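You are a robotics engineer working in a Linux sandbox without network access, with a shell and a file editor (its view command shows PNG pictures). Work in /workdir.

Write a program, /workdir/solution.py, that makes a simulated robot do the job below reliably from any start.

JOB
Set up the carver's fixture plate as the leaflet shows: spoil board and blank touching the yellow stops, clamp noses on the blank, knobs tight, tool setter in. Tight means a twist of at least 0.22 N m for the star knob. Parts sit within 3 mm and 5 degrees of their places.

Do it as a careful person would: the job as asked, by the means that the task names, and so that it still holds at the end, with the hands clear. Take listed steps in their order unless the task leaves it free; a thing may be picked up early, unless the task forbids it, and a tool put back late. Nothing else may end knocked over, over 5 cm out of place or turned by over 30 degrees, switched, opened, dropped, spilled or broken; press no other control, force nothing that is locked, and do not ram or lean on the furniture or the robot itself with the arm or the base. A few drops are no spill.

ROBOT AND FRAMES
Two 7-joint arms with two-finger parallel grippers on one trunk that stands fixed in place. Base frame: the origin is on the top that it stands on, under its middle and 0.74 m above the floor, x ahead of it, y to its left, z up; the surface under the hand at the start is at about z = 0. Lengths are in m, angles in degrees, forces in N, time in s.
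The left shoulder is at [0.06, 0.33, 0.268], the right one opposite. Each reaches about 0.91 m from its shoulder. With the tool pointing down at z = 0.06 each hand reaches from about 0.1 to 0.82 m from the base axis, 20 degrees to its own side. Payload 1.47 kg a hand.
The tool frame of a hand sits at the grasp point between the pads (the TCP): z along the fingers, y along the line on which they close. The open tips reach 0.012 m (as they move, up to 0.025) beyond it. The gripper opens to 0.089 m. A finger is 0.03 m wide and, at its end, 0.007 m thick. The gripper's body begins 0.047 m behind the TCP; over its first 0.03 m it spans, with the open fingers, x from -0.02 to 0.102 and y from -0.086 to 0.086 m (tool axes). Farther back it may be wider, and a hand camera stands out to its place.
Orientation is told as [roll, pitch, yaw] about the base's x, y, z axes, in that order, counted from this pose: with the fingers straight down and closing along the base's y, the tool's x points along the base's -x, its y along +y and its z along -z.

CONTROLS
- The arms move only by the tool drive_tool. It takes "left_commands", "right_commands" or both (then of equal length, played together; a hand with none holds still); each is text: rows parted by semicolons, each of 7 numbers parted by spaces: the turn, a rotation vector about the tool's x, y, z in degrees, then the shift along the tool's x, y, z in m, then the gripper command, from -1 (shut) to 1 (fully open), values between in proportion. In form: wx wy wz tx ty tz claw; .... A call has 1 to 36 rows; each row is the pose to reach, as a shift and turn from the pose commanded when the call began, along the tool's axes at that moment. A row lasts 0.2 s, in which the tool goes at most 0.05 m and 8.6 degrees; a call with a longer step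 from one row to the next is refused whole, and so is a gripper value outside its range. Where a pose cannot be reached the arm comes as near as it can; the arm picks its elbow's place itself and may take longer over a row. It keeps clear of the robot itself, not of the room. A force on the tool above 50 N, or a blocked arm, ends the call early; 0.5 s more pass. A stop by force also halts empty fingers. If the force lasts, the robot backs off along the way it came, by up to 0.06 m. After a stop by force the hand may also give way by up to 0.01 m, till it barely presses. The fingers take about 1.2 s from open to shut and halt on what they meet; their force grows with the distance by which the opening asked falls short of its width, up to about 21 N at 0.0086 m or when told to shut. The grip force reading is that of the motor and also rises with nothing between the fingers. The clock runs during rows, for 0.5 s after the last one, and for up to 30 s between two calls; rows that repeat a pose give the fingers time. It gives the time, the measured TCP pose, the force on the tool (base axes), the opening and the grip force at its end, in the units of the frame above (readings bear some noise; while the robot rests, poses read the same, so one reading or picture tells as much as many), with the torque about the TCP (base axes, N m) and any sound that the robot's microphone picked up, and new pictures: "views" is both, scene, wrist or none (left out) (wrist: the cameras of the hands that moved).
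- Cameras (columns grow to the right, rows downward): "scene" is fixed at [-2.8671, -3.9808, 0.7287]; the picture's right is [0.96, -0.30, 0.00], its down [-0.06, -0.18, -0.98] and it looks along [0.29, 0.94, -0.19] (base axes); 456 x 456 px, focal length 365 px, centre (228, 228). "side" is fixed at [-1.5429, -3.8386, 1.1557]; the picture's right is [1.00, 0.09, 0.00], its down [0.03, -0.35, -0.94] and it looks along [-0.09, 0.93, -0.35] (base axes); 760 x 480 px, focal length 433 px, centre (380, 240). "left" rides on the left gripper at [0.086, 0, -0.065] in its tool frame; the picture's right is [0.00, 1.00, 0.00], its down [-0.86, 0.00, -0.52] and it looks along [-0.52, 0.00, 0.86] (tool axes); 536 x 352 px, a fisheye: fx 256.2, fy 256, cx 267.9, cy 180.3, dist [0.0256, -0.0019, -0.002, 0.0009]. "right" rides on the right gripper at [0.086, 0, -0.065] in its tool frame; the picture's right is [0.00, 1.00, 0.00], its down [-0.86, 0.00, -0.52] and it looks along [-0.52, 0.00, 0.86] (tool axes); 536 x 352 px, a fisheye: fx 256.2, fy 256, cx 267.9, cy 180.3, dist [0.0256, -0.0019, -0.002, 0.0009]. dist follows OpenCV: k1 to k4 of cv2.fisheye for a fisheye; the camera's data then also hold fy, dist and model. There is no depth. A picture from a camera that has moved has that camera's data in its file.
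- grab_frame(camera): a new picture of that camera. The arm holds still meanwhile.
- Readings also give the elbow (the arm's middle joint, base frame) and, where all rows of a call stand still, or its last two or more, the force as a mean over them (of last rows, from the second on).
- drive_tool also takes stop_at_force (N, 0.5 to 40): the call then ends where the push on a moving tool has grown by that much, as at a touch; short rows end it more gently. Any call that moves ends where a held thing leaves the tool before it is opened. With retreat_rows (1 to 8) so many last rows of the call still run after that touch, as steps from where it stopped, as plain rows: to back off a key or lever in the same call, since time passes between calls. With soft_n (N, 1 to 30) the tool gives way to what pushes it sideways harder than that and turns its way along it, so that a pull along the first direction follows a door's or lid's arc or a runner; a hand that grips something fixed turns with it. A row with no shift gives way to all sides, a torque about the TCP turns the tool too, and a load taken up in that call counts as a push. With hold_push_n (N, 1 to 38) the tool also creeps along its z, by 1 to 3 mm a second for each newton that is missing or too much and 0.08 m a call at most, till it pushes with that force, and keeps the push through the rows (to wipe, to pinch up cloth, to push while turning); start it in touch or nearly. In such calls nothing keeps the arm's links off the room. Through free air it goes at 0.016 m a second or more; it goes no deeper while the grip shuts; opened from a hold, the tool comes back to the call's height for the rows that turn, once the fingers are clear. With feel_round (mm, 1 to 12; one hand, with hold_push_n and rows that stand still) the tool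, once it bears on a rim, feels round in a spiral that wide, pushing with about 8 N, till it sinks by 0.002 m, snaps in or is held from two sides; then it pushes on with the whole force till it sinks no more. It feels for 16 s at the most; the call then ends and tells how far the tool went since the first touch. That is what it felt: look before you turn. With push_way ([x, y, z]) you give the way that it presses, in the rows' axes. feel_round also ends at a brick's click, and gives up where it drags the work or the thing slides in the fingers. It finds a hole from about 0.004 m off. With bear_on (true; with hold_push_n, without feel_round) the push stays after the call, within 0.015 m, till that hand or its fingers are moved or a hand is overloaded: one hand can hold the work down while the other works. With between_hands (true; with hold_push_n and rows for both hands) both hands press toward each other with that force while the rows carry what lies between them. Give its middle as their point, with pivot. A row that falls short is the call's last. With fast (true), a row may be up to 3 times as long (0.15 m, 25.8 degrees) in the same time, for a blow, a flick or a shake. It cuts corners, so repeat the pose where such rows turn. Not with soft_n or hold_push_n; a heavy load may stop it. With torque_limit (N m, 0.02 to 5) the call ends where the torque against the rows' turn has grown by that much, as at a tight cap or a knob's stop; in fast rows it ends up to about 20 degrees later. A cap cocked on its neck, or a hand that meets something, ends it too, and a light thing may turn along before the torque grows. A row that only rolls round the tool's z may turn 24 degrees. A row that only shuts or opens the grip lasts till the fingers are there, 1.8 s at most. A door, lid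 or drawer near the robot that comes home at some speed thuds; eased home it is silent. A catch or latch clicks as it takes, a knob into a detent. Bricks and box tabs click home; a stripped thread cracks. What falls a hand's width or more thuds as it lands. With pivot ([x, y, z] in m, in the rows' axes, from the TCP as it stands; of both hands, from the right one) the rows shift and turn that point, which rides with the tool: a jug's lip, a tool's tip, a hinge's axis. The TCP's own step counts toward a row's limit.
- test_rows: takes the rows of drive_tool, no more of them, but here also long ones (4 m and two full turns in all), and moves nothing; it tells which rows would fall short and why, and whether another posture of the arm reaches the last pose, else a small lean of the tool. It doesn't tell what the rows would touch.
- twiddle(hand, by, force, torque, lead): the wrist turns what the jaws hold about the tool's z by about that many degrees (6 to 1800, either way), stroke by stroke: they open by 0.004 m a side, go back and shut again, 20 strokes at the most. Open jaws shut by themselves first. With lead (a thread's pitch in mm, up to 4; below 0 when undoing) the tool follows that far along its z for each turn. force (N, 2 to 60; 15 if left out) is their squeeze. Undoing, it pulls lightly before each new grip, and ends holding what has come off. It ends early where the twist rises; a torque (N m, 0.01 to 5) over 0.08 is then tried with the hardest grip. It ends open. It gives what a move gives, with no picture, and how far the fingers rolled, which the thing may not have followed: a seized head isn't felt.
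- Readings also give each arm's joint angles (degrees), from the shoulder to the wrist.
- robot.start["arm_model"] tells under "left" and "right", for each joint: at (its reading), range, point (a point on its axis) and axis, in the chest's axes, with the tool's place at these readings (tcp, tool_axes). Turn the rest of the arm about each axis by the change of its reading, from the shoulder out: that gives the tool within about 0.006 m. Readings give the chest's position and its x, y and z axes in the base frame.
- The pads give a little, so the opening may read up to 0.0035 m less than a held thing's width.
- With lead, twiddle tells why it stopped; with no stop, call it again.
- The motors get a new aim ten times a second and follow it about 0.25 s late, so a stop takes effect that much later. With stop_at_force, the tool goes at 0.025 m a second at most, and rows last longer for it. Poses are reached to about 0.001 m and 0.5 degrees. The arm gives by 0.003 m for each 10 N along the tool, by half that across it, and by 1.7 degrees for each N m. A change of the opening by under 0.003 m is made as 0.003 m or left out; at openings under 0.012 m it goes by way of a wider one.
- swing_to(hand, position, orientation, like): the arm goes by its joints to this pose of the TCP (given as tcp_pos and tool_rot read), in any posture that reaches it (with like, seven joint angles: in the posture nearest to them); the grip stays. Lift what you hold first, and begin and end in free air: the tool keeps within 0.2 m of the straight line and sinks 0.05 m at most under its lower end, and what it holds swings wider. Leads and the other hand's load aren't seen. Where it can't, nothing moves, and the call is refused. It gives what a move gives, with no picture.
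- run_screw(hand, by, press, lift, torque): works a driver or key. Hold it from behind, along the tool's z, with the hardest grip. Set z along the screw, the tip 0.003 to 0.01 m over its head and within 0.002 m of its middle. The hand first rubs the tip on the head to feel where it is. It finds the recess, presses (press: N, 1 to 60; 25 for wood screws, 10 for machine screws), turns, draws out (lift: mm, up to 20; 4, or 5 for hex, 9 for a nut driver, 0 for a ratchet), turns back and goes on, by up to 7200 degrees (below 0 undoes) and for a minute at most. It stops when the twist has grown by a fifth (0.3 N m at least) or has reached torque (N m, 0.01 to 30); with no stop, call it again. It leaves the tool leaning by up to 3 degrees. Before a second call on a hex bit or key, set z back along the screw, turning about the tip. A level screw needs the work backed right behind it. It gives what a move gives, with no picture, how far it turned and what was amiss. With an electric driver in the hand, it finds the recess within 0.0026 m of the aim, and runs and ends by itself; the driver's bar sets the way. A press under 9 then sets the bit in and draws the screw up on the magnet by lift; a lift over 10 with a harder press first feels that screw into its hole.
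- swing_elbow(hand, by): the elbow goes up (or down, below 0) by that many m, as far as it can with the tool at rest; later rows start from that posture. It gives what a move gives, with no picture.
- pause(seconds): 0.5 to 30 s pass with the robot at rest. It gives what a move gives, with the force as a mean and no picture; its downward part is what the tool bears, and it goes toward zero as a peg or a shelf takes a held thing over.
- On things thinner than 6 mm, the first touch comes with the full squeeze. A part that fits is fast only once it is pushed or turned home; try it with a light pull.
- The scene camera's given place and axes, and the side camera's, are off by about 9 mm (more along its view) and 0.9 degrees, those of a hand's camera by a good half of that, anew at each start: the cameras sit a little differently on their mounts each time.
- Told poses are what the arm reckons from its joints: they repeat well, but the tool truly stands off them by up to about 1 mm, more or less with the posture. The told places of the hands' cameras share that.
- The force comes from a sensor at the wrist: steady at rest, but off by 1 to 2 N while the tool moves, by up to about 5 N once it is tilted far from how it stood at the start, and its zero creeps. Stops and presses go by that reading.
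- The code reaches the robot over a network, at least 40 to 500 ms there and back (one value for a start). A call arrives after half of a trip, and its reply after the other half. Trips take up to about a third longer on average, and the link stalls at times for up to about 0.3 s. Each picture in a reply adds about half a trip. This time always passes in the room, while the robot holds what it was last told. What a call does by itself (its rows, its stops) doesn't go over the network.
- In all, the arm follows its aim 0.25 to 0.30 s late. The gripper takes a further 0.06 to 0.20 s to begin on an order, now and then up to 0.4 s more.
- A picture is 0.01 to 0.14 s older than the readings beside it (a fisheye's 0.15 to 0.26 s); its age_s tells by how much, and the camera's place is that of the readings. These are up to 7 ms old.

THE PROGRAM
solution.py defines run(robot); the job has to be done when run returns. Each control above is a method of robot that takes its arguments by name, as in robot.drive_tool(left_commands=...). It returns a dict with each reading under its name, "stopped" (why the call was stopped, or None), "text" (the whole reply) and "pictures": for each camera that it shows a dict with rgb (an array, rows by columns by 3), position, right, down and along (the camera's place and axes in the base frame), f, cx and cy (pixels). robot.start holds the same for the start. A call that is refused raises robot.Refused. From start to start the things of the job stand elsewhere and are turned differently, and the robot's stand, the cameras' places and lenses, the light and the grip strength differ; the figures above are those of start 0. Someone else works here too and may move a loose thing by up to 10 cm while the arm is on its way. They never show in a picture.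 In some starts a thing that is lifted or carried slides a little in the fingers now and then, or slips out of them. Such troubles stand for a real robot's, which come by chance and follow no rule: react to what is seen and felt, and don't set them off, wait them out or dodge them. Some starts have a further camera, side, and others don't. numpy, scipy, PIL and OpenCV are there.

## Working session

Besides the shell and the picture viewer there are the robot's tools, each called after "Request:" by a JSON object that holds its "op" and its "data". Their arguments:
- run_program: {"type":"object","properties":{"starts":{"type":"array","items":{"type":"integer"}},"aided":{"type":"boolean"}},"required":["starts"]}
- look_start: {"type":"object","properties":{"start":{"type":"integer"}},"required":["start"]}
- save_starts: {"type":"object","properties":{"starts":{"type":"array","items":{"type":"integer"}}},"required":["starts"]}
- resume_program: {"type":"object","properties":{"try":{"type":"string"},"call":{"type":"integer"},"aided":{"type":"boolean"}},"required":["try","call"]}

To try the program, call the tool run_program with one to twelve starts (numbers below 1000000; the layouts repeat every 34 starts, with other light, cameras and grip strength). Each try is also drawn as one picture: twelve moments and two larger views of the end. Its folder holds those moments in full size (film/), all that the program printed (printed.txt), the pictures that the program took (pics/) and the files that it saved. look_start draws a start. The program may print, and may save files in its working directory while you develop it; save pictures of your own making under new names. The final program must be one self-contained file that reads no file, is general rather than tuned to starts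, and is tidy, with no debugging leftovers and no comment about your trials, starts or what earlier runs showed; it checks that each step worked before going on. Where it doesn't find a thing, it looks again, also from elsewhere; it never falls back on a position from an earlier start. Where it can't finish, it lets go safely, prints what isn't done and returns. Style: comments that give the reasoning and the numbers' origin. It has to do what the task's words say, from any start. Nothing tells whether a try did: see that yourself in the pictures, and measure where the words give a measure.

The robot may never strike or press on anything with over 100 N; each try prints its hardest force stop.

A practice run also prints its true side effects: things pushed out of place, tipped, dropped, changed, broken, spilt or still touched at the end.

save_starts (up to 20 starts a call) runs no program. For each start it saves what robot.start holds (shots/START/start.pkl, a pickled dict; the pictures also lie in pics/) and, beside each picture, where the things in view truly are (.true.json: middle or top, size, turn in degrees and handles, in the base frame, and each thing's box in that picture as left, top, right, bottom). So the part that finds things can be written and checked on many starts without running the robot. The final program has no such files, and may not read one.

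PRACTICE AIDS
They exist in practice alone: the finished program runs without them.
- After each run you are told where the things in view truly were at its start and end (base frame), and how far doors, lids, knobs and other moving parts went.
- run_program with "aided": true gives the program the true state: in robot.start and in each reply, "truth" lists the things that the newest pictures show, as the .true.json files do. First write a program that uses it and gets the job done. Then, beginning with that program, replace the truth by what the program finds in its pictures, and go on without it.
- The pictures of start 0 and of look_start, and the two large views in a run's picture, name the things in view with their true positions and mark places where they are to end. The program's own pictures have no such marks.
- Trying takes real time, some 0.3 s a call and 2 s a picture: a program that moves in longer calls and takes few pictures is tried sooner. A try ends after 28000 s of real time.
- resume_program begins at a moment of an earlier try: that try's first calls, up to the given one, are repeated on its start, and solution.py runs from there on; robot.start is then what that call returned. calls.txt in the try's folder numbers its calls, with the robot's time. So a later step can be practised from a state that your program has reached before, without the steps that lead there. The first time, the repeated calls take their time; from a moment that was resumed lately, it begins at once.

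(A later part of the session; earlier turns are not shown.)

```bash
cd /workdir; cat src/d_bench.py
```

```text
# ---------------------------------------------------------------------------- knowing the bench

# Beyond this range a pixel is wider than 1.8 mm, too coarse for a stop's outline.
SIGHT = 0.46
# One pose suits a view clearly better than another if its misfit is lower by this much.
CLEARLY = 0.12
# How far a fitted part may seem off its place (see RESTING), and how far the job lets it be.
SEATED = np.array([0.0002, 0.0002, 0.0001, 0.002, 0.002, 0.003])
MOST_OFF, MOST_TURNED = 0.003, 5
# Once fitted, the two boards have one outline. Pins and setter then stand on rings of their own
# colour, so they are told by their bright top faces, inside the chamfers.
STACKED = {BLANK: BLANK.looking([slab(0.18, 0.056, STACK) - SPOIL.height * Z])}
TOPS = {shape: shape.looking([lathe((radius, shape.height))])
        for shape, radius in ((STOP, 0.0068), (POST, 0.0098), (SETTER, 0.009))}
BALL = lathe(*((np.cos(a), np.sin(a)) for a in np.radians([-75, -45, -15, 15, 45, 75]))) * 1.1


class Bench:
    """What is known of the things on the bench, and the looking that keeps it up to date."""

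    def __init__(self, robot):
        self.room = Room()
        self.arms = left, right = [Arm(robot, side, self.room) for side in ("left", "right")]
        left.other, right.other = right, left
        self.uprights = np.vstack([MAST, left.chain.column, right.chain.column])
        self.screens = [BALL * ball[3] + ball[:3] for ball in MAST]
        self.screens += [body + arm.chain.shoulder * (1, 1, 0) for body in COLUMN_BODIES for arm in self.arms]
        self.arm = left
        self.plate = None
        self.parts = []
        self.overviews = []

    def loose(self, shape):
        return [part for part in self.parts if part.shape is shape and part.place is None and part.held is None]

    def movable(self):
        return [part for shape in SHAPES if shape is not BLOCK for part in self.loose(shape)]

    def lying_on(self, part):
        """The loose parts that rest on a part or hang over it."""
        outline = np.vstack(part.bodies)
        return [other for other in self.movable() if other.middle[2] > part.middle[2] + 0.002
                and beyond(outline, apply(other.T, other.shape.skin)).min() < 0.001]

    def missing(self, shape):
        return shape.count - sum(part.shape is shape for part in self.parts)

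    def set_plate(self, plate):
        self.plate = plate
        for part in self.parts:
            if part.place is not None:
                part.T = plate @ part.place

    def on_plate(self, point):
        return (abs(apply(inv(self.plate), point)[:2]) < PLATE_BODY[:, :2].max(0)).all()

    def relief(self, without=None):
        bodies = [apply(self.plate, body) for body in (PLATE_BODY, *STUD_BODIES)]
        return Relief(bodies + [body for part in self.parts if part is not without for body in part.bodies])

    def send(self, arm, q, opening=None):
        """Bring an arm to a posture; only one arm is ever out over the bench."""
        arm.other.retire()
        self.arm = arm
        if arm.plate is not None:
            self.set_plate(arm.plate)
        if opening is not None and opening < arm.aim:
            arm.set_opening(opening)
        arm.travel(q)
        if opening is not None and opening > arm.aim:
            arm.set_opening(opening)

    def look(self):
        """A picture from where the working hand is, with all that hides the bench marked."""
        view = self.arm.picture()
        view.clear &= ~view.cover(self.screens)
        if self.room.leaflet is not None and self.arm.plate is not None:
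            self.paint(view)
        return view

    def look_at(self, point, distance, unlike=()):
        """Aim a camera at a point, from another side than those of the views in unlike.

        Where none can be aimed, the view is the one from where the hand happens to be.
        """
        tools, costs = [], []
        for yaw, pitch, further in itertools.product(range(0, 360, 30), (0, 20, -20), (0, 0.05, 0.12)):
            tool = tool_pose((0, 0, 0), yaw, pitch)
            camera = tool @ CAMERA_MOUNT
            tool[:3, 3] = point - camera[:3, 3] - (distance + further) * camera[:3, 2]
            ray = point - np.outer(np.linspace(0.05, distance, 8), camera[:3, 2])
            tools.append(tool)
            costs.append(15 * further + 0.5 * (pitch < 0)
                         + 2 * (min(self.room.gap(ray).min(), ball_gap(ray, self.uprights).min()) < 0.02)
                         + sum(3 * ramp(angle(camera[:2, 2], view.T[:2, 2]), 100, 20) for view in unlike))
        options = []
        for arm in self.arms:
            postures, reach = arm.reach(tools, arm.opening, arm.load)
            options += [(cost + 0.6 * (arm is not self.arm), arm, q) for cost, q in zip(reach + costs, postures)]
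        for _, arm, q in sorted((option for option in options if np.isfinite(option[0])),
                                key=lambda option: option[0])[:3]:
            try:
                self.send(arm, q)
                break
            except Trouble as trouble:
                print(f"Looking from elsewhere: {trouble}.")
        return self.look()

    def measure_room(self):
        """Walls stand where the bench's colour ends; the leaflet stands behind the plate."""
        origin = np.array([0.3, 0, 0]) if self.plate is None else self.plate[:3, 3] * (1, 1, 0)
        left = bench_edge(self.overviews, origin, Y, np.linspace(-0.15, 0.3, 40))
        front = bench_edge(self.overviews, origin, X, np.r_[np.linspace(-0.5, -0.3, 20), np.linspace(0.3, 0.5, 20)])
        if left is not None:
            self.room.left = origin[1] + left - 0.005
        if front is not None:
            self.room.front = origin[0] + front - 0.005
        if self.plate is not None:
            self.room.leaflet = find_leaflet(self.overviews, self.plate)

    def get_bearings(self):
        """Find the walls, the plate and the leaflet, and calibrate both hand cameras on the plate."""
        self.overviews = [arm.view() for arm in self.arms]
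        self.measure_room()
        self.plate = find_plate(self.overviews)
        for y in (0.1, -0.1, 0.3, -0.3, 0.0):
            if self.plate is None:
                self.overviews.append(self.look_at(np.array([0.3, y, 0]), 0.45, unlike=self.overviews[-1:]))
                self.plate = find_plate(self.overviews[-1:])
        if self.plate is None:
            raise Trouble("the fixture plate is nowhere to be seen")
        self.measure_room()
        for arm in self.arms[::-1]:
            self.calibrate_camera(arm)
        self.measure_room()
        self.overviews = []

    def calibrate_camera(self, arm):
        """Only the last joint turns between the views, so the arm's own error stays the same."""
        for height in (0.14, 0.17, 0.2):
            tools = [tool_pose(apply(self.plate, [-0.01, 0, height]), yaw) for yaw in range(0, 360, 45)]
            postures, costs = arm.reach(tools, FULL_OPENING)
            views = []
            for roll in np.radians([-135, -45, 45, 135]) if np.isfinite(costs.min()) else ():
                self.send(arm, np.r_[postures[costs.argmin(), :6], roll])
                views.append(self.look())
            mount, plate, error = calibrate(views, self.plate)
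            if error < 0.6:
                for view in self.overviews + views:
                    if view.side == arm.side:
                        view.set_mount(mount)
                arm.mount, arm.plate = mount, plate
                self.set_plate(plate)
                self.overviews += views
                return
        raise Trouble(f"the {arm.side} camera cannot make out the plate's rings")

    def annotate(self, view):
        """Mark the leaflet, what lies off the bench, and the plate with its painted rings."""
        view.clear &= ~view.cover([apply(self.room.leaflet, LEAFLET_BODY)], 2)
        pixels, y = np.dstack(np.indices(view.clear.shape)[::-1]), self.plate[1, 3]
        # The plate stands in the middle of the bench's width, and the robot at its near edge.
        on, over = ((spots[..., 0] > -0.07) & (spots[..., 0] < self.room.front)
                    & (abs(spots[..., 1] - y) < self.room.left - y)
                    for spots in (view.ground(pixels, 0), view.ground(pixels, 0.03)))
        # A part at a wall shows against its foot, where the shade is as dark and grey as a knob.
        view.clear &= on | over
        view.painted[KNOB] = ~on
        self.paint(view)

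    def paint(self, view):
        view.on_bench &= ~view.cover([apply(self.plate, PLATE_BODY)], 3)
        for shape in (STOP, POST, SETTER):
            rings = [apply(self.plate, lathe((radius + 0.001, 0)) + (*xy, 0))
                     for xy, radius, colour in RINGS if colour is shape]
            view.painted[shape] = view.cover(rings, 2)
        view.painted[SETTER] &= ~view.cover([apply(self.plate, lathe((0.015, 0)) + (*POCKET, 0))])

    def levels(self, view, uv, shape):
        """The heights of the flat tops on which a part seen at a pixel may rest; it may also lie in its hole."""
        tops = [apply(self.plate, PLATE_BODY)]
        tops += [np.vstack(part.bodies) for part in self.parts if part.place is not None
                 or (part.shape in WOODS and shape not in WOODS and part.held is None)]
        spot = apply(inv(self.plate), view.ground(uv, PLATE_TOP + 0.018))[:2]
        levels = [PLATE_TOP - SUNK[shape]
                  for xy, radius, colour in RINGS if colour is shape and norm(spot - xy) < radius]
        for corners in sorted(tops, key=lambda corners: -corners[:, 2].max()):
            level = corners[:, 2].max()
            outside = beyond(corners, view.ground(uv, level + 0.01))
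            if outside < min(shape.radius / 2, 0.02):
                levels.append(level)
            if outside < -0.008:
                return levels
        return levels + [0]

    def sightings(self, view, colour, settled):
        """The parts of one colour that a view shows, apart from the settled ones."""
        left_over = (view.mask(colour[0]) > 0.5) & view.usable(colour[0])
        left_over &= ~view.cover([body for part in settled for body in part.bodies], 4)
        left_over = cv2.morphologyEx(left_over.astype(np.uint8), cv2.MORPH_OPEN, disc(1)) > 0
        found, patches = [], blobs(left_over, 25)
        while patches and len(found) < 4:
            patch, middle = patches.pop(0)
            distance = norm(view.ground(middle, 0.015) - view.eye)
            # Seen end on, the slimmest part still fills a sixth of its bounding circle.
            filled = patch.sum() / (np.pi * (view.focal[0] * colour[0].radius / distance) ** 2)
            if distance > SIGHT or not 0.07 < filled < 2.5:
                continue
            # Wood is told by its tint against the bench, unless the hand has just put it there.
            known = [part.shape for part in self.parts if part.shape in colour and part.picked and part not in settled
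                     and beyond(np.vstack(part.bodies), view.ground(middle, part.middle[2])) < 0]
            shape = colour[0] if colour is not WOODS else known[0] if known else view.wood_kind(patch)
            guesses = guess_poses(view, shape, patch, self.levels(view, middle, shape))
            part = Part(shape, guesses, [view]) if guesses else None
            # The plate's holes and the shade under the clamps can pass for parts, but only roughly.
            if part and part.shown_in(view) and part.misfit < (0.4 if self.on_plate(part.middle) else 0.7):
                found.append(part)
                patches += blobs(patch & ~view.cover(part.bodies, 4), 25)
        return found

    def digest(self, view, focus=None):
        """Bring the list of parts up to date with a view; focus is measured afresh in any case."""
        self.annotate(view)
        for colour in COLOURS:
            settled, open_to_change, gone = [], [], []
            for part in (part for part in self.parts if part.shape in colour):
                seen, coloured = view.agreement(part.shape, part.T)
                distance = norm(part.middle - view.eye)
                better = distance < 0.85 * part.range or len(part.views) < 2 or coloured < 0.6
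                if part.place is not None or part.held is not None:
                    settled.append(part)
                elif seen > 0.6 and coloured < 0.25 and distance < SIGHT:
                    gone.append(part)
                else:
                    (open_to_change if part is focus or (seen > 0.7 and better) else settled).append(part)
            for new in self.sightings(view, colour, settled):
                # It is a known part if it lies where that one does, or else if that one has vanished.
                same = ([part for part in open_to_change if beyond(np.vstack(part.bodies), new.middle) < 0.012]
                        or [part for part in gone if part.shape is new.shape])
                if same:
                    old = min(same, key=lambda part: norm(part.middle - new.middle))
                    old.take_in(new)
                    (gone if old in gone else open_to_change).remove(old)
                else:
                    self.parts.append(new)
            self.parts = [part for part in self.parts if part not in gone]
            for shape in colour:
                while self.missing(shape) < 0:
                    self.parts.remove(max(self.loose(shape), key=lambda part: part.misfit + part.range))

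    def showing(self, part, T, view):
        """A view with all marked that may hide a part in a pose.

        A body cannot hide the part if a plane has it on one side, and part and camera on the other.
        """
        own = np.vstack([apply(T, part.shape.corners), view.eye])
        if part.place is not None:
            own = own[own[:, 2] > self.plate[2, 3] - 0.001]
        others = [body for other in self.parts if other is not part for body in other.bodies]
        others += [apply(self.plate, body) for body in (PLATE_BODY, *STUD_BODIES)]
        hiding = [body for body in others
                  if not ((body.min(0) > own.max(0) - 0.001) | (body.max(0) < own.min(0) + 0.001)).any()]
        view = copy.copy(view)
        view.clear = view.clear & ~view.cover(hiding, 2)
        return view

    def measure(self, part, view):
        """A fitted part's place and its pose as one view has them, and the misfit; None if too little shows."""
        place = plate_seen_from(view, self.plate, part.middle) @ inv(self.plate) @ part.T
        shape, view = {**STACKED, **TOPS}.get(part.shape, part.shape), self.showing(part, place, view)
        view.painted = {}
        seen, coloured = view.agreement(shape, place)
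        if seen < 0.5 or norm(part.middle - view.eye) > 0.3:
            return None
        if part.shape in TOPS:
            return place, *fit(shape, place, [view], SEATED * (15, 15, 1, 1, 1, 1), searches=(6, 4, 3, 2), colour=ANY)
        T, misfit = fit(shape, place, [view], searches=(10, 6, 3, 3))
        return place, T, misfit if coloured > 0.3 else 1

    def astray(self, part, view):
        """Whether a view shows a fitted part off its place (None if it shows too little), and its pose there."""
        measured = self.measure(part, view)
        if measured is None:
            return None, part.T
        place, T, misfit = measured
        turned = np.degrees(norm(rotation_between(T, place)))
        dev("   check", part.shape.name, f"misfit {misfit:.2f} off {norm((T - place)[:2, 3]) * 1000:.1f} turned {turned:.1f}")
        return bool(misfit > 0.6 or norm((T - place)[:2, 3]) > MOST_OFF or turned > MOST_TURNED), T

    def against_stops(self, board, stops):
        """The widest gap between a board and a stop, and the most that a stop leans; zeros if no view shows it.

        A stop's top that stands further off its hole than the play allows tells the lean, to about a degree.
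        """
        views = []
        for _ in range(4):
            views.append(self.look_at(board.middle, 0.2, unlike=views) if views else self.look())
            measured = [self.measure(part, views[-1]) for part in (board, *stops)]
            if all(result is not None and result[2] < 0.45 for result in measured):
                board.T, gaps, leans = measured[0][1], [], []
                for hole, top, _ in measured[1:]:
                    off = (top - hole)[:2, 3]
                    foot = hole[:2, 3] + unit(off) * min(norm(off), PLAY)
                    gaps.append(beyond(np.vstack(board.bodies), foot) - STOP.corners[:, 0].max())
                    leans.append(np.degrees((norm(off) - PLAY) / (STOP.height - SPIGOT)))
                dev("   stops", np.array(gaps) * 1000, np.array(leans))
                return max(gaps), max(leans)
        return 0, 0

    def inspect(self, part):
        """Look at a part from close by and from other sides, until its pose is beyond doubt."""
        taken = part.views[-1:]
        for _ in range(3):
            taken.append(self.look_at(part.middle, 0.2, unlike=taken))
            self.digest(taken[-1], part)
            if part not in self.parts or part.certain:
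                return

    def survey(self, wanted=SHAPES, first=()):
        """Look over the bench from afar, then closer from other sides, then along its rim, until all is found."""
        inner = [(0.5, 0.33), (0.17, 0.33), (0.12, 0), (0.52, 0), (0.5, -0.33), (0.17, -0.33)]
        rim = [(0.66, 0.3), (0.55, 0.52), (0.15, 0.52), (0, 0.15),
               (0, -0.15), (0.15, -0.52), (0.55, -0.52), (0.66, -0.3)]
        taken = collections.defaultdict(list)
        for spots, distance in ((inner, 0.33), (inner, 0.26), (rim, 0.28), (inner, 0.3)):
            spots = [(x, y + self.plate[1, 3]) for x, y in spots[::1 if self.arm.side == "left" else -1]]
            for spot in [tuple(point[:2]) for point in first] + spots:
                if not any(self.missing(shape) for shape in wanted):
                    return
                views = taken[tuple(np.round(spot, 1))]
                views.append(self.look_at(np.array([*spot, 0]), distance, unlike=views))
                self.digest(views[-1])
```

```bash
cd /workdir; cat src/a_parts.py; cat src/dev.py; cat lib.py
```

```text
"""Set up the carver's fixture plate in the leaflet's order.

Stops, spoil board, blank, heel posts, clamps, knobs and tool setter are found with the hand
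cameras by fitting their outlines, carried by whichever arm has room, and seated by touch.
Lengths are in m and angles in degrees unless a name says otherwise; poses are 4 x 4 matrices.
"""
import collections
import copy
import functools
import itertools

import cv2
import numpy as np
from numpy.linalg import inv, norm
from scipy.ndimage import maximum_filter1d
from scipy.optimize import least_squares
from scipy.sparse.csgraph import dijkstra
from scipy.spatial import ConvexHull
from scipy.spatial.distance import cdist
from scipy.spatial.transform import Rotation

# ------------------------------------------------------------------------------------ geometry

X, Y, Z = np.eye(3)


class Trouble(Exception):
    """A step did not work out; the message says why."""


def pose(rotation=np.eye(3), position=(0, 0, 0)):
    T = np.eye(4)
    T[:3, :3], T[:3, 3] = rotation, position
    return T


def shift(position):
    return pose(position=position)


def turn(axis, degrees):
    return pose(Rotation.from_rotvec(np.multiply(axis, degrees), degrees=True).as_matrix())


def apply(T, points):
    return np.asarray(points) @ T[:3, :3].T + T[:3, 3]


def unit(v):
    return v / (norm(v, axis=-1, keepdims=True) + 1e-12)


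def angle(u, v):
    return np.degrees(np.arccos(np.clip(unit(u) @ unit(v), -1, 1)))


def rotation_between(A, B):
    """Rotation vector (radians, base axes) that takes pose A's axes to pose B's."""
    return Rotation.from_matrix(B[:3, :3] @ A[:3, :3].T).as_rotvec()


def blend(A, B, share):
    R = Rotation.from_rotvec(share * rotation_between(A, B)).as_matrix() @ A[:3, :3]
    return pose(R, A[:3, 3] + share * (B[:3, 3] - A[:3, 3]))


def ramp(value, low, high):
    return np.clip((value - low) / (high - low), 0, 1)


def disc(radius):
    return cv2.getStructuringElement(cv2.MORPH_ELLIPSE, (2 * radius + 1,) * 2)


def lathe(*profile):
    """Corners of a convex turned body, from (radius, height) pairs."""
    a = np.radians(np.arange(0, 360, 15))
    return np.vstack([np.c_[r * np.cos(a), r * np.sin(a), np.full(len(a), z)] for r, z in profile])


def box(low, high):
    return np.array(list(itertools.product(*zip(low, high))))


def slab(length, width, height):
    return box((-length / 2, -width / 2, 0), (length / 2, width / 2, height))


def beyond(corners, points):
    """How far points lie outside a convex body as seen from above, below zero inside."""
    sides = ConvexHull(corners[:, :2]).equations
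    return (points[..., :2] @ sides[:, :2].T + sides[:, 2]).max(-1)


def skin(pieces, spacing=0.004):
    """Points that cover the surfaces of convex pieces, for clearance checks."""
    points = []
    for piece in pieces:
        for a, b, c in piece[ConvexHull(piece).simplices]:
            n = int(max(norm(b - a), norm(c - a), norm(c - b)) / spacing) + 1
            i, j = np.triu_indices(n + 1)
            points.append(a + np.outer(i / n, b - a) + np.outer((j - i) / n, c - a))
    points = np.vstack(points)
    return points[np.unique(np.round(points / spacing * 1.3), axis=0, return_index=True)[1]]


# ------------------------------------------------------------------------------- the kit's parts
# All sizes are those of the kit, measured from close views with a calibrated hand camera.
# A part's frame has its origin in the middle of its underside and z up as it is fitted.

class Shape:
    """A kind of part.

    pieces: convex bodies in its colour;
    marks: bodies in another colour, each with the side from which it hides the pieces;
    rests: (turn, yaws, rarity) for each way it can lie on a level top;
    pinches: (closing axis, width, point to hold, how far the tips may pass below that point);
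    spin: the turn about z after which it looks the same again;
    reversed: the turn that stands the pieces on their heads in the same place, which only the marks give away.
    """

    def __init__(self, name, pieces, rests, pinches=(), spin=360, marks=(), count=1):
        self.name, self.pieces, self.rests, self.pinches = name, pieces, rests, pinches
        self.spin, self.marks, self.count, self.kind = spin, marks, count, self
        self.corners = np.vstack(list(pieces) + [corners for corners, _ in marks])
        self.height = self.corners[:, 2].max()
        self.middle = Z * self.height / 2
        self.radius = norm(self.corners - self.middle, axis=1).max()
        self.skin = skin(pieces)
        self.reversed = shift((pieces[0][:, 2].min() + pieces[0][:, 2].max()) * Z) @ UPSIDE_DOWN

    def looking(self, pieces):
        """The same kind of part with another outline."""
        other = copy.copy(self)
        other.pieces, other.marks = pieces, ()
        return other

    def lowest(self, T):
        return apply(T, self.corners)[:, 2].min()

    def resting(self, turned, xy, level):
        """The pose with the given turn, its middle over xy and its lowest point on level."""
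        return shift([*(np.asarray(xy[:2]) - apply(turned, self.middle)[:2]), level - self.lowest(turned)]) @ turned


UPRIGHT, UPSIDE_DOWN, ON_SIDE, ON_END = np.eye(4), turn(X, 180), turn(X, 90), turn(Y, -90)
ROUND = 15
ROUND_RESTS = [(UPRIGHT, [0], 0), (ON_END, range(0, 360, 20), 0.03), (UPSIDE_DOWN, [0], 0.1)]
FLAT_RESTS = [(UPRIGHT, range(0, 180, 10), 0)]
SPIGOT = 0.013


def pin_shape(name, radius, height):
    """The tips end 6 mm above the head's shoulder, and so above the plate; lying, it can also be held endwise."""
    pieces = [lathe((0.0033, 0), (0.0045, 0.002), (0.0045, SPIGOT)), lathe((radius, SPIGOT), (radius, height))]
    pinches = [(Y, 2 * radius, 0.029 * Z, 0.01), (Z, height, height / 2 * Z, 0.006)]
    return Shape(name, pieces, ROUND_RESTS, pinches, ROUND, count=3)


def board_shape(name, thickness):
    """Held 25 mm off the middle, the fingers come down between the studs and the stops."""
    pinches = [(Y, 0.056, np.array([x, 0, thickness / 2]), 0.003)
               for x in (0, -0.025, 0.025, -0.05, 0.05, -0.075, 0.075)]
    return Shape(name, [slab(0.18, 0.056, thickness)], FLAT_RESTS, pinches, 180)


STOP = pin_shape("yellow stop", 0.008, 0.036)
POST = pin_shape("red heel post", 0.011, 0.041)
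SPOIL = board_shape("spoil board", 0.010)
BLANK = board_shape("blank", 0.018)
BLOCK = Shape("post block", [slab(0.17, 0.096, 0.02)], FLAT_RESTS)

# The clamp's x points to its bevelled nose; the hole lies off the middle, toward the nose.
CLAMP_HOLE = np.array([0.009, 0, 0])
CLAMP = Shape(
    "strap clamp",
    [np.array([(x, y, z) for y in (-0.012, 0.012)
               for x, z in ((0.041, 0), (0.041, 0.003), (0.028, 0.01), (-0.041, 0.01), (-0.041, 0))])],
    [(UPRIGHT, range(0, 360, 12), 0), (ON_END, range(0, 360, 30), 0.1),
     (ON_SIDE, range(0, 360, 12), 0.2), (inv(ON_SIDE), range(0, 360, 12), 0.2)],
    [(axis, width, np.array([x, 0, 0.005]), 0.003)
     for x in (0.009, -0.008, 0.021, -0.028) for axis, width in ((Y, 0.024), (Z, 0.01))]
    + [(X, 0.082, 0.005 * Z, 0.004)],
    marks=[(lathe((0.0045, 0.01)) + CLAMP_HOLE, Z), (lathe((0.0045, 0)) + CLAMP_HOLE, -Z)], count=3)

# Six lobes round a core, on a brass hub. The first lobe lies on x, so pads along y meet two each.
# Toppled, it stands on one lobe or two, or leans at 52 degrees on two and the hub.
KNOB = Shape(
    "star knob",
    [lathe((0.0145, 0.011), (0.0145, 0.023))]
    + [apply(turn(Z, a), lathe((0.005, 0.011), (0.005, 0.023))[::2] + 0.0125 * X) for a in range(0, 360, 60)],
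    [(UPRIGHT, range(0, 60, 15), 0), (UPSIDE_DOWN, range(0, 60, 15), 0.1)]
    + [(toppled, range(0, 360, 20), 0.1) for toppled in (ON_END, ON_SIDE, turn(X, 52))],
    [(Y, 0.032, 0.017 * Z, 0.008), (Z, 0.023, 0.0115 * Z, 0.008)], 60,
    [(lathe((0.008, 0), (0.008, 0.011)), 0 * Z)], count=3)

SETTER = Shape("tool setter", [lathe((0.016, 0), (0.016, 0.027))],
               [(UPRIGHT, [0], 0), (ON_END, range(0, 360, 20), 0.1), (UPSIDE_DOWN, [0], 0.1)],
               [(Y, 0.032, 0.02 * Z, 0.007)], ROUND, [(lathe((0.0095, 0.027), (0.0095, 0.031)), Z)])

PINS, BOARDS, WOODS = (STOP, POST), (SPOIL, BLANK), (SPOIL, BLANK, BLOCK)
COLOURS = [(STOP,), (POST,), WOODS, (CLAMP,), (KNOB,), (SETTER,)]
SHAPES = sum(COLOURS, ())

# The plate's frame has its origin on the top face, under the blank's middle, with x toward the
# leaflet and y toward the end stop, as the leaflet's view from above has it.
PLATE_TOP = 0.018
PLATE_BODY = box((-0.11, -0.145, -PLATE_TOP), (0.11, 0.145, 0))
STOP_HOLES = [(0, 0.0982), (0.0362, 0.05), (0.0362, -0.05)]
# A pin can shift this far off its hole's axis before it bears on the wall.
PLAY = 0.0008
POST_HOLES = [(0.088, 0), (-0.088, 0.048), (-0.088, -0.048)]
POCKET, POCKET_DEPTH = (0.07, -0.108), 0.008
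SUNK = {STOP: SPIGOT, POST: SPIGOT, SETTER: POCKET_DEPTH}
STACK = SPOIL.height + BLANK.height
STUDS = [(0.05, 0), (-0.05, 0.048), (-0.05, -0.048)]
STUD_HEIGHT = 0.045
STUD_BODIES = [lathe((0.004, 0), (0.004, STUD_HEIGHT)) + (*xy, 0) for xy in STUDS]
PLAIN_HOLES = [(0.088, 0.1), (0.088, 0.05), (0.088, -0.05), (-0.04, 0.125), (-0.04, -0.125),
               (-0.088, 0.1), (-0.088, 0), (-0.088, -0.1)]
# Circles to sight on: (middle, outer radius, the part whose colour it has).
DARK = "dark hole"
RINGS = ([(xy, 0.012, STOP) for xy in STOP_HOLES] + [(xy, 0.012, POST) for xy in POST_HOLES]
         + [(POCKET, 0.0233, SETTER)])
CIRCLES = RINGS + [(xy, 0.0049, DARK) for xy in PLAIN_HOLES]

# The leaflet leans back on a stand, at 60 degrees; its frame has its origin in the middle of its foot.
LEAFLET_BODY = np.array([(x, y, z) for y in (-0.21, 0.21) for x, z in ((0, 0), (0.15, 0.265), (0.193, 0))])
LEAFLET_FACES = np.vstack([np.unique(ConvexHull(LEAFLET_BODY).equations.round(6), axis=0), (0, 0, 1, -0.265)])

# The robot's fixed parts as balls (x, y, z, radius): the mast's foot and bracket, its pole, which
# leans back by 1 in 4, and its head; then the column under a shoulder, from the shoulder's foot.
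MAST = np.array([(0, 0, 0.02, 0.055), (0, 0, 0.07, 0.045), (0.04, 0, 0.1, 0.037), (-0.05, 0, 0.1, 0.04)]
                + [(0.03 - z / 4, 0, z, 0.025) for z in np.arange(0.13, 0.77, 0.03)] + [(-0.16, 0, 0.82, 0.07)])
COLUMN = np.array([(0, 0, 0.01, 0.068)] + [(0, 0, z, 0.057) for z in np.arange(0.05, 0.24, 0.045)])
COLUMN_BODIES = [lathe((0.066, 0), (0.066, 0.014)), lathe((0.052, 0), (0.052, 0.3))]

# ------------------------------------------------------------------------------------- the hand

FULL_OPENING = 0.089
FINGER_WIDTH = 0.03
PAD_HALF_WIDTH = FINGER_WIDTH / 2 + 0.001
NO_LOAD = np.zeros((0, 3))
# The tool's axes at zero roll, pitch and yaw, and the camera's nominal mount, both as specified.
TOOL_DOWN = pose(np.diag([-1.0, 1, -1]))
CAMERA_MOUNT = pose(np.array([Y, unit(np.array([-0.856, 0, -0.517])), unit(np.array([-0.517, 0, 0.856]))]).T,
                    (0.086, 0, -0.065))


def tip_reach(opening):
    """How far the tips stand beyond the TCP: they swing on links of 55 mm (from touching a top)."""
    return np.sqrt(0.055 ** 2 - ((opening - 0.017) / 2) ** 2) - 0.0296


def hand_boxes(opening):
    """The gripper as (low, high) boxes in its tool frame, sized from the other hand's pictures."""
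    w, tip = opening / 2, tip_reach(opening)
    finger = [((-PAD_HALF_WIDTH, w, tip - 0.04), (PAD_HALF_WIDTH, w + 0.007, tip)),
              ((-0.009, w, tip - 0.042), (0.009, w + 0.0135, tip - 0.007)),
              ((-0.015, w - 0.004, tip - 0.058), (0.015, w + 0.025, tip - 0.04)),
              ((-0.015, 0.02, tip - 0.1), (0.015, min(w + 0.05, 0.087), tip - 0.058))]
    mirrored = [((a[0], -b[1], a[2]), (b[0], -a[1], b[2])) for a, b in finger]
    body = [((-0.024, -0.054, -0.08), (0.034, 0.054, -0.047)),
            ((-0.036, -0.054, -0.17), (0.038, 0.054, -0.08)),
            ((-0.057, -0.02, -0.125), (-0.03, 0.02, -0.078)),
            ((0.035, -0.01, -0.127), (0.08, 0.01, -0.088)),
            ((0.074, -0.016, -0.1), (0.11, 0.016, -0.062)),
            ((-0.046, -0.046, -0.29), (0.046, 0.046, -0.17))]
    return np.array(finger + mirrored + body)


def hand_corners(opening):
    return np.vstack([box(low, high) for low, high in hand_boxes(opening)])


@functools.cache
def hand_skin(*openings):
    """Points all over the hand, with its fingers at each of the openings."""
    fingers = [box(*size) for opening in openings for size in hand_boxes(opening)[:8]]
    return np.vstack([skin(fingers, 0.004), skin([box(*size) for size in hand_boxes(0)[8:]], 0.009),
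                      *(hand_corners(opening) for opening in openings)])


@functools.cache
def hand_shell(opening):
    """A coarser skin, for keeping the hand off the walls and the leaflet."""
    return np.vstack([skin([box(*size) for size in hand_boxes(opening)[:-1]], 0.025), hand_corners(opening)[:-8]])


def tool_pose(position, yaw, pitch=0):
    return shift(position) @ turn(Z, yaw) @ turn(Y, pitch) @ TOOL_DOWN


# ======================================================================= DEV ONLY
import pickle, time, traceback, zlib
_real_run = run
LOG = []
OUT = []
import builtins
_print = builtins.print
def print(*a): OUT.append(' '.join(map(str, a)) + '\n')
def _slim(r):
    r = dict(r)
    r['pictures'] = {k: {**v, 'rgb': cv2.imencode('.png', np.asarray(v['rgb']))[1].tobytes()} for k, v in (r.get('pictures') or {}).items() if k in ('left', 'right')}
    return r
class Spy:
    def __init__(s, robot):
        s.r = robot; s.start = robot.start; s.Refused = robot.Refused
        LOG.append(('start', {}, _slim(robot.start)))
    def __getattr__(s, name):
        def f(**kw):
            try: r = getattr(s.r, name)(**kw)
            except s.Refused as e:
                LOG.append((name, kw, str(e))); print(f'[{len(LOG)-1}] REFUSED', name, e); raise
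            LOG.append((name, kw, _slim(r)))
            for k in r:
                if 'leant' in k or 'sound' in k or 'heard' in k: print(f'[{len(LOG)-1}] !!!', k, r[k] if 'leant' not in k else '')
            if name == 'swing_to':
                d = np.abs(np.array(r[kw['hand'] + '_joint angles']) - kw['like']).max()
                if d > 25: print(f'[{len(LOG)-1}] swing off by {d:.1f} deg')
            return r
        return f
def run(robot):
    t0 = time.process_time()
    try: _real_run(Spy(robot))
    except Exception: print(traceback.format_exc()[-1500:])
    pickle.dump(LOG, open('log.pkl', 'wb'))
    print(f'calls {len(LOG)} cpu {time.process_time()-t0:.0f}')
    open('dev.txt', 'w').write(''.join(OUT))
    _print(''.join(l for l in OUT if not l.startswith('[') or '!!!' in l or 'REFUSED' in l)[-1500:])
def dev(*a):
    print(f'[{len(LOG)-1}]', *[np.round(x, 4 if np.abs(x).max() < 0.7 and np.ndim(x) == 0 else 2 if np.abs(x).max() > 0.7 else 3) if isinstance(x, (float, np.ndarray)) else x for x in a])

_survey = Bench.survey
def _snap(b, *a):
    _survey(b, *a)
    if not a:
        pickle.dump(dict(plate=b.plate, room=vars(b.room), arms=[(x.mount, x.plate) for x in b.arms], parts=[(p.shape.name, p.T, p.misfit) for p in b.parts]), open('bench.pkl', 'wb'))
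        dev('surveyed; missing', {s.name: b.missing(s) for s in SHAPES if b.missing(s)})
Bench.survey = _snap
def TRUE(part):
    for _, _, r in LOG[::-1]:
        if isinstance(r, dict) and r.get('truth'):
            c = [t for t in r['truth'] if part.shape.name.split()[-1] in t['name'] and norm(part.middle - t['centre']) < 0.05]
            if c:
                t = min(c, key=lambda t: norm(part.middle - t['centre']))
                return f"TRUE err {np.round((part.middle - t['centre']) * 1000, 1)} lean {part.lean:.0f}/{t.get('tilt')}"
    return ''
import glob,pickle,time,sys,os
SRC=os.environ.get('SRC','/workdir/src')
exec(compile('\n'.join(open(f).read() for f in sorted(glob.glob(SRC+'/[a-z]_*.py'))),'/tmp/all.py','exec'))
open('/tmp/all.py','w').write('\n'.join(open(f).read() for f in sorted(glob.glob(SRC+'/[a-z]_*.py'))))
np.set_printoptions(precision=4,suppress=True,linewidth=170)
def load(run):
    log=pickle.load(open(glob.glob(f'/workdir/runs/{run}/log.pkl')[0],'rb'))
    for _,_,r in log:
        if isinstance(r,dict):
            for p in r['pictures'].values(): p['rgb']=cv2.imdecode(np.frombuffer(p['rgb'],np.uint8),1)
    return log
class Fake:
    """kinematic stand-in: moves as told, no pictures"""
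    class Refused(Exception):pass
    def __init__(s,start): s.start=start
NAMES={'yellow stop':STOP,'red heel post':POST,'blue strap clamp':CLAMP,'spoil board':SPOIL,'thick carving blank':BLANK,'green tool setter':SETTER,'star knob':KNOB,'drilled post block':BLOCK}
def bench_of(log):
    """Bench calibrated from a log's first pictures; returns it and the index after calibration"""
    b=Bench(Fake(log[0][2]));b.overviews=[a.view() for a in b.arms];b.plate=find_plate(b.overviews)
    pics=[(i,next(iter(r['pictures']))) for i,(n,kw,r) in enumerate(log) if i and isinstance(r,dict) and r['pictures']]
    while b.plate is None:
        b.overviews.append(view_at(b,log,pics.pop(0)[0]));b.plate=find_plate(b.overviews[-1:])
    b.measure_room();b.rms=[]
    for k in range(2):
        vs=[view_at(b,log,pics.pop(0)[0]) for _ in range(4)];a=b.arm
        a.mount,a.plate,e=calibrate(vs,b.plate);b.set_plate(a.plate);b.rms.append(e)
        for v in b.overviews+vs:
            if v.side==a.side:v.set_mount(a.mount)
        b.overviews+=vs
    b.measure_room()
    return b,[i for i,_ in pics]
def view_at(b,log,i):
    r=log[i][2];a=[a for a in b.arms if a.side in r['pictures']][0]
    for x in b.arms:x.read(r)
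    b.arm=a;a.picture=a.view
    if a.plate is not None:b.set_plate(a.plate)
    return b.look()
def truth_of(log,upto=None):
    T={}
    for _,_,r in log[:upto]:
        if isinstance(r,dict):
            for t in r.get('truth',[]):T[t['name'],tuple(t['centre'])]=t
    return list(T.values())
def draw(v,parts,sc=2,dim=True):
    im=v.rgb[...,::-1].copy()
    if dim: im[~v.clear]=im[~v.clear]//2
    im=cv2.resize(im,None,fx=sc,fy=sc,interpolation=cv2.INTER_CUBIC)
    for p in parts:
        _,uv,_=v.outline(p.shape,p.T)
        for u in uv[::2]:cv2.circle(im,tuple(np.round((u+.5)*sc-.5).astype(int)),0,(255,0,255),-1)
    return np.ascontiguousarray(im[::-1,::-1])
def sheet(path,ims,cols):
    h=max(i.shape[0] for i in ims);w=max(i.shape[1] for i in ims)
    ims=[np.pad(i,((0,h-i.shape[0]),(0,w-i.shape[1]),(0,0))) for i in ims]
    while len(ims)%cols: ims.append(ims[0]*0)
    cv2.imwrite(path,np.vstack([np.hstack(ims[i:i+cols]) for i in range(0,len(ims),cols)]))
def compare(p,T):
    c=[t for t in T if NAMES.get(t['name']) is p.shape]
    if not c:return f'{p.shape.name:14s} {p.middle} no truth'
    t=min(c,key=lambda t:norm(p.middle-t['centre']))
    per={CLAMP:360,KNOB:60,SPOIL:180,BLANK:180,BLOCK:180}.get(p.shape)
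    dy=((np.degrees(np.arctan2(p.T[1,0],p.T[0,0]))-t['yaw']-90*(p.shape is CLAMP)+per/2)%per-per/2) if per else 0
    return f"{p.shape.name:14s} {p.middle[:2].round(3)} err {np.round((p.middle-t['centre'])*1000,1)} dyaw {dy:.1f} lean {p.lean:.0f}/{t['tilt']} misfit {p.misfit:.2f} range {p.range:.2f} n{len(p.views)}"
def crop(v,shape,T,size=300,label='',mask=False):
    c=v.project(apply(T,shape.middle));r=max(np.abs(v.project(apply(T,shape.corners))-c).max()*1.25,14);sc=size/2/r
    M=np.array([[-sc,0,size/2+sc*c[0]],[0,-sc,size/2+sc*c[1]]])
    src=v.rgb[...,::-1] if not mask else cv2.cvtColor((v.mask(shape)*255).astype(np.uint8),cv2.COLOR_GRAY2BGR)
    im=cv2.warpAffine(np.ascontiguousarray(src),M,(size,size),flags=cv2.INTER_CUBIC)
    if not mask: im=np.clip(im*(200/max(np.percentile(im,90),60)),0,255).astype(np.uint8)
    _,uv,n=v.outline(shape,T)
    if len(uv):
        o,f=v.edges(shape,uv,n,3)
        for u in uv:cv2.circle(im,tuple(np.round(M@[*u,1]).astype(int)),1,(255,0,255),-1)
        for u in (uv+n*o[:,None])[f]:cv2.circle(im,tuple(np.round(M@[*u,1]).astype(int)),1,(0,255,0),-1)
    cv2.putText(im,label,(2,12),0,.42,(0,0,0),3);cv2.putText(im,label,(2,12),0,.42,(255,255,255),1)
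    return im
def dev(*a):print(*a)
def true_bench(s):
    import cam
    d=cam.start(s);b=Bench(Fake(d));T=cam.truth(s)
    b.overviews=[a.view() for a in b.arms];b.plate=find_plate(b.overviews)
    if b.plate is None:b.plate=shift([{9:.3326,19:.28}[s],{9:.098,19:.1}[s],.018])
    b.plate=shift([.3326 if b.plate[0,3]>.31 else .28,round(b.plate[1,3]*20)/20,.018])
    b.measure_room();b.room.left=b.plate[1,3]+.6
    for t in T:
        if t['name']=='leaflet':b.room.leaflet=shift([*t['centre'][:2],0])@turn(Z,t['yaw']+90)@shift([-.0965,0,0])
    if not any(t['name']=='drilled post block' for t in T):T.append(dict(name='drilled post block',centre=[b.plate[0,3]+.12,b.plate[1,3]+.273,.01],yaw=90,tilt=0))
    for t in T:
        sh=NAMES.get(t['name'])
        if sh is None:continue
        p=Part.__new__(Part);p.shape=sh;p.held=p.place=None;p.misfit=0;p.views=[];p.picked=[]
        p.T=sh.resting(turn(Z,t['yaw']+90*(sh is CLAMP))@turn(Y,t['tilt']),t['centre'],0);b.parts.append(p)
    for a in b.arms:a.q=REST
    return b
def saved_bench(run):
    """Bench as surveyed in a run"""
    log=pickle.load(open(f'/workdir/runs/{run}/log.pkl','rb'));st=log[0][2]
    for p in st['pictures'].values(): p['rgb']=cv2.imdecode(np.frombuffer(p['rgb'],np.uint8),1)
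    d=pickle.load(open(f'/workdir/runs/{run}/bench.pkl','rb'));b=Bench(Fake(st));b.plate=d['plate'];vars(b.room).update(d['room'])
    for nm,T,m in d['parts']:
        p=Part.__new__(Part);p.shape=[s for s in SHAPES if s.name==nm][0];p.held=p.place=None;p.misfit=m;p.views=[];p.picked=[];p.T=T;b.parts.append(p)
    for a in b.arms:a.q=REST
    return b
def TRUE(p):return ''
```

```bash
cd /workdir; ls runs | tail -12; grep -n "" runs/040_start307/dev.txt | tail -60 | cut -c1-220; cat pv.py; cat t48.py
```

```text
038_start228
038_start229
038_start230
038_start231
039_start300
039_start301
039_start302
039_start303
040_start304
040_start305
040_start306
040_start307
115:[497] plate [ 0.124 -0.138  0.204]
116:[500] insert [0. 0. 0.] [ 0.387  0.465 -0.2  ] [-0.4  0.3  0.7]
117:[504]    check blank misfit 0.04 off 0.8 turned 0.1
118:[504]    check strap clamp misfit 0.05 off 0.9 turned 0.4
119:[504]    check strap clamp misfit 0.02 off 0.7 turned 0.3
120:[513] grip star knob right tilt 0 open 0.032 at [ 0.36  -0.249  0.012] fit [0.037 0.102 0.013] 0.1923 0.87 0.9145993 q [9, -5, 6, 161, 1, 24, -78]
121:[517] in hand [ 2.55 -0.01 -1.84] 1.2 0.1211 0.1114 
122:[517] plate [ 0.094 -0.064  0.089]
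123:[520] knob on stud [0.11 0.24 6.71] [-0.2 -0.1  0.5]
124:[521] twiddle [0.01 0.44 4.31] 900.0 None [38, 10, 8, 129, -3, 41, 124]
125:[522] twiddle [ 0.11 -0.26  0.81] 1800.0 None [37, 10, 9, 129, -4, 41, 124]
126:[523] twiddle [-0.09  0.74  0.31] 2038.0 the twist at the wrist rose to the torque asked for [20, 11, 26, 130, -9, 40, -40]
127:[524] twiddle [0.01 1.14 0.31] 2039.0 the twist at the wrist rose to the torque asked for [20, 11, 26, 129, -8, 41, -38]
128:[527]    check yellow stop misfit 0.07 off 0.4 turned 0.0
129:[527]    check yellow stop misfit 0.07 off 0.8 turned 0.0
130:[527]    check yellow stop misfit 0.13 off 0.9 turned 0.0
131:[527]    check blank misfit 0.10 off 1.0 turned 0.1
132:[527]    check strap clamp misfit 0.07 off 0.9 turned 0.3
133:[527]    check strap clamp misfit 0.18 off 1.0 turned 0.4
134:[527]    check strap clamp misfit 0.15 off 0.7 turned 0.3
135:[536] grip star knob right tilt 0 open 0.032 at [ 0.486 -0.135  0.012] fit [ 0.509  0.1   -0.056] 0.2217 0.87 0.9248449 q [23, 19, 1, 129, -1, 32, -99]
136:[540] in hand [ 3.12 -0.13 -2.29] 2.48 0.1837 0.1661 
137:[540] plate [-0.142 -0.322  0.078]
138:[543] knob on stud [0.06 0.23 6.76] [-0.2  0.9  0.4]
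139:[544] twiddle [-0.34  0.33  2.86] 900.0 None [47, 6, 13, 134, -3, 40, 77]
140:[545] twiddle [ 0.456  0.334 -0.244] 1800.0 None [39, 7, 21, 134, -5, 40, 79]
141:[546] twiddle [-0.14  0.23 -1.14] 2012.0 the twist at the wrist rose to the torque asked for [39, 7, 21, 134, -5, 40, 92]
142:[547] twiddle [-0.44  0.23 -1.24] 2013.0 the twist at the wrist rose to the torque asked for [39, 7, 21, 134, -5, 40, 93]
143:[550]    check yellow stop misfit 0.11 off 0.4 turned 0.0
144:[550]    check yellow stop misfit 0.04 off 0.9 turned 0.0
145:[550]    check blank misfit 0.16 off 0.7 turned 0.2
146:[550]    check strap clamp misfit 0.24 off 0.9 turned 0.1
147:[563] grip star knob left tilt 30 open 0.032 at [ 0.161 -0.294  0.012] fit [0.81 0.06 0.02] 0.0514 0.86 0.86894953 q [42, 47, 36, 101, 6, 30, 100]
148:[568] in hand [-0.266  0.067  0.465] -2.02 0.2103 0.1914 
149:[584] grip star knob left tilt 0 open 0.032 at [ 0.14  -0.141  0.012] fit [0.33  0.054 0.017] 0.1911 0.87 0.53600085 q [82, 20, -1, 127, 1, 33, 109]
150:[588] in hand [-0.326  0.008  0.384] -1.43 0.0972 0.0907 
151:[588] plate [ 0.83 -0.05 -0.14]
152:[591] knob on stud [-0.24 -0.2   7.47] [-0.8 -1.1  0.1]
153:[592] twiddle [-0.84 -0.2   4.37] 900.0 None [33, 7, 27, 133, -5, 40, -87]
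154:[593] twiddle [-0.74 -0.7   0.57] 1800.0 None [25, 9, 35, 133, -7, 41, -86]
155:[594] twiddle [-0.443 -0.399 -0.526] 2030.0 the twist at the wrist rose to the torque asked for [12, 11, 47, 133, -12, 41, -101]
156:[595] twiddle [-0.143 -0.299 -0.626] 2031.0 the twist at the wrist rose to the torque asked for [12, 11, 48, 133, -12, 41, -102]
157:[598]    check strap clamp misfit 0.06 off 1.2 turned 0.5
158:[598]    check strap clamp misfit 0.04 off 1.0 turned 0.0
159:[609] grip tool setter right tilt 0 open 0.032 at [ 0.517 -0.428  0.016] fit [0.017 0.07  0.196] 0.3991 0.88 0.7728271 q [-10, 18, -2, 129, 2, 33, -33]
160:tool setter: it did not come up with the hand.
161:[624] grip tool setter right tilt 16 open 0.0324 at [ 0.521 -0.444  0.019] fit [3.54 0.21 0.01] 0.6295 0.89 0.84450436 q [-17, 19, 8, 128, -33, 36, -86]
162:[628] in hand [-0.71  0.49  6.34] -0.77 0.82 0.2603 SLID
163:[630] in hand [ 2.65  0.23 -1.46] 9.87 0.2776 0.2091 
164:[630] plate [0.406 0.017 0.008]
165:[633] insert [0. 0. 0.] [ 0.38 -0.1   1.35] [-0.3  0.7  1. ]
166:[636]    check yellow stop misfit 0.06 off 0.7 turned 0.0
167:[636]    check yellow stop misfit 0.09 off 0.7 turned 0.0
168:[636]    check blank misfit 0.15 off 1.0 turned 0.1
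169:[636]    check strap clamp misfit 0.09 off 0.7 turned 0.2
170:[636]    check strap clamp misfit 0.19 off 1.0 turned 0.2
171:[636]    check tool setter misfit 0.40 off 5.5 turned 0.0
172:[638]    check tool setter misfit 0.40 off 1.2 turned 0.0
173:The fixture is set up.
174:calls 640 cpu 73
# python3 pv.py run i j k ... -> v/p.png of wrist pictures at or before those calls (rotated 180)
from lib import *
log=load(sys.argv[1]);ims=[]
for i in map(int,sys.argv[2:]):
    while not (isinstance(log[i][2],dict) and log[i][2]['pictures']):i-=1
    p=next(iter(log[i][2]['pictures'].values()));im=np.ascontiguousarray(p['rgb'][::-1,::-1,::-1])
    cv2.putText(im,str(i),(4,16),0,.6,(0,255,255),2);ims.append(im)
sheet('v/p.png',ims,min(3,len(ims)) if len(ims)!=4 else 2)
# replay a run's calls through the present program: python3 t48.py run upto ; stops at first divergence or at call upto
from lib import *
import lib
class Stop(Exception):pass
class Replay:
    class Refused(Exception):pass
    def __init__(s,log,upto):s.log=log;s.i=0;s.start=log[0][2];s.upto=upto
    def __getattr__(s,name):
        def f(**kw):
            s.i+=1
            if s.i>=min(s.upto,len(s.log)):raise Stop(f'end at {s.i}')
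            n,k,r=s.log[s.i]
            if n!=name or set(k)!=set(kw):raise Stop(f'diverged at {s.i}: {name} {list(kw)} vs {n} {list(k)}')
            if isinstance(r,str):raise s.Refused(r)
            return r
        return f
def replay(run,upto,quiet=True):
    log=load(run);r=Replay(log,upto);j=Job(r)
    if quiet:lib.dev=lambda *a:None
    try:j.work()
    except Stop as e:print(e)
    except Trouble as e:print('gave up',e)
    return j,log
if __name__=='__main__':
    j,log=replay(sys.argv[1],int(sys.argv[2]))
    b=j.bench
    for p in b.parts:print(p.shape.name,p.middle,round(p.lean),'yaw %.0f'%np.degrees(np.arctan2(p.T[1,0],p.T[0,0])),round(p.misfit,2),'fitted'*(p.place is not None))
    for a in b.arms:print(np.degrees(a.tried).round(),[np.degrees(q).round() for q in a.shunned])
```

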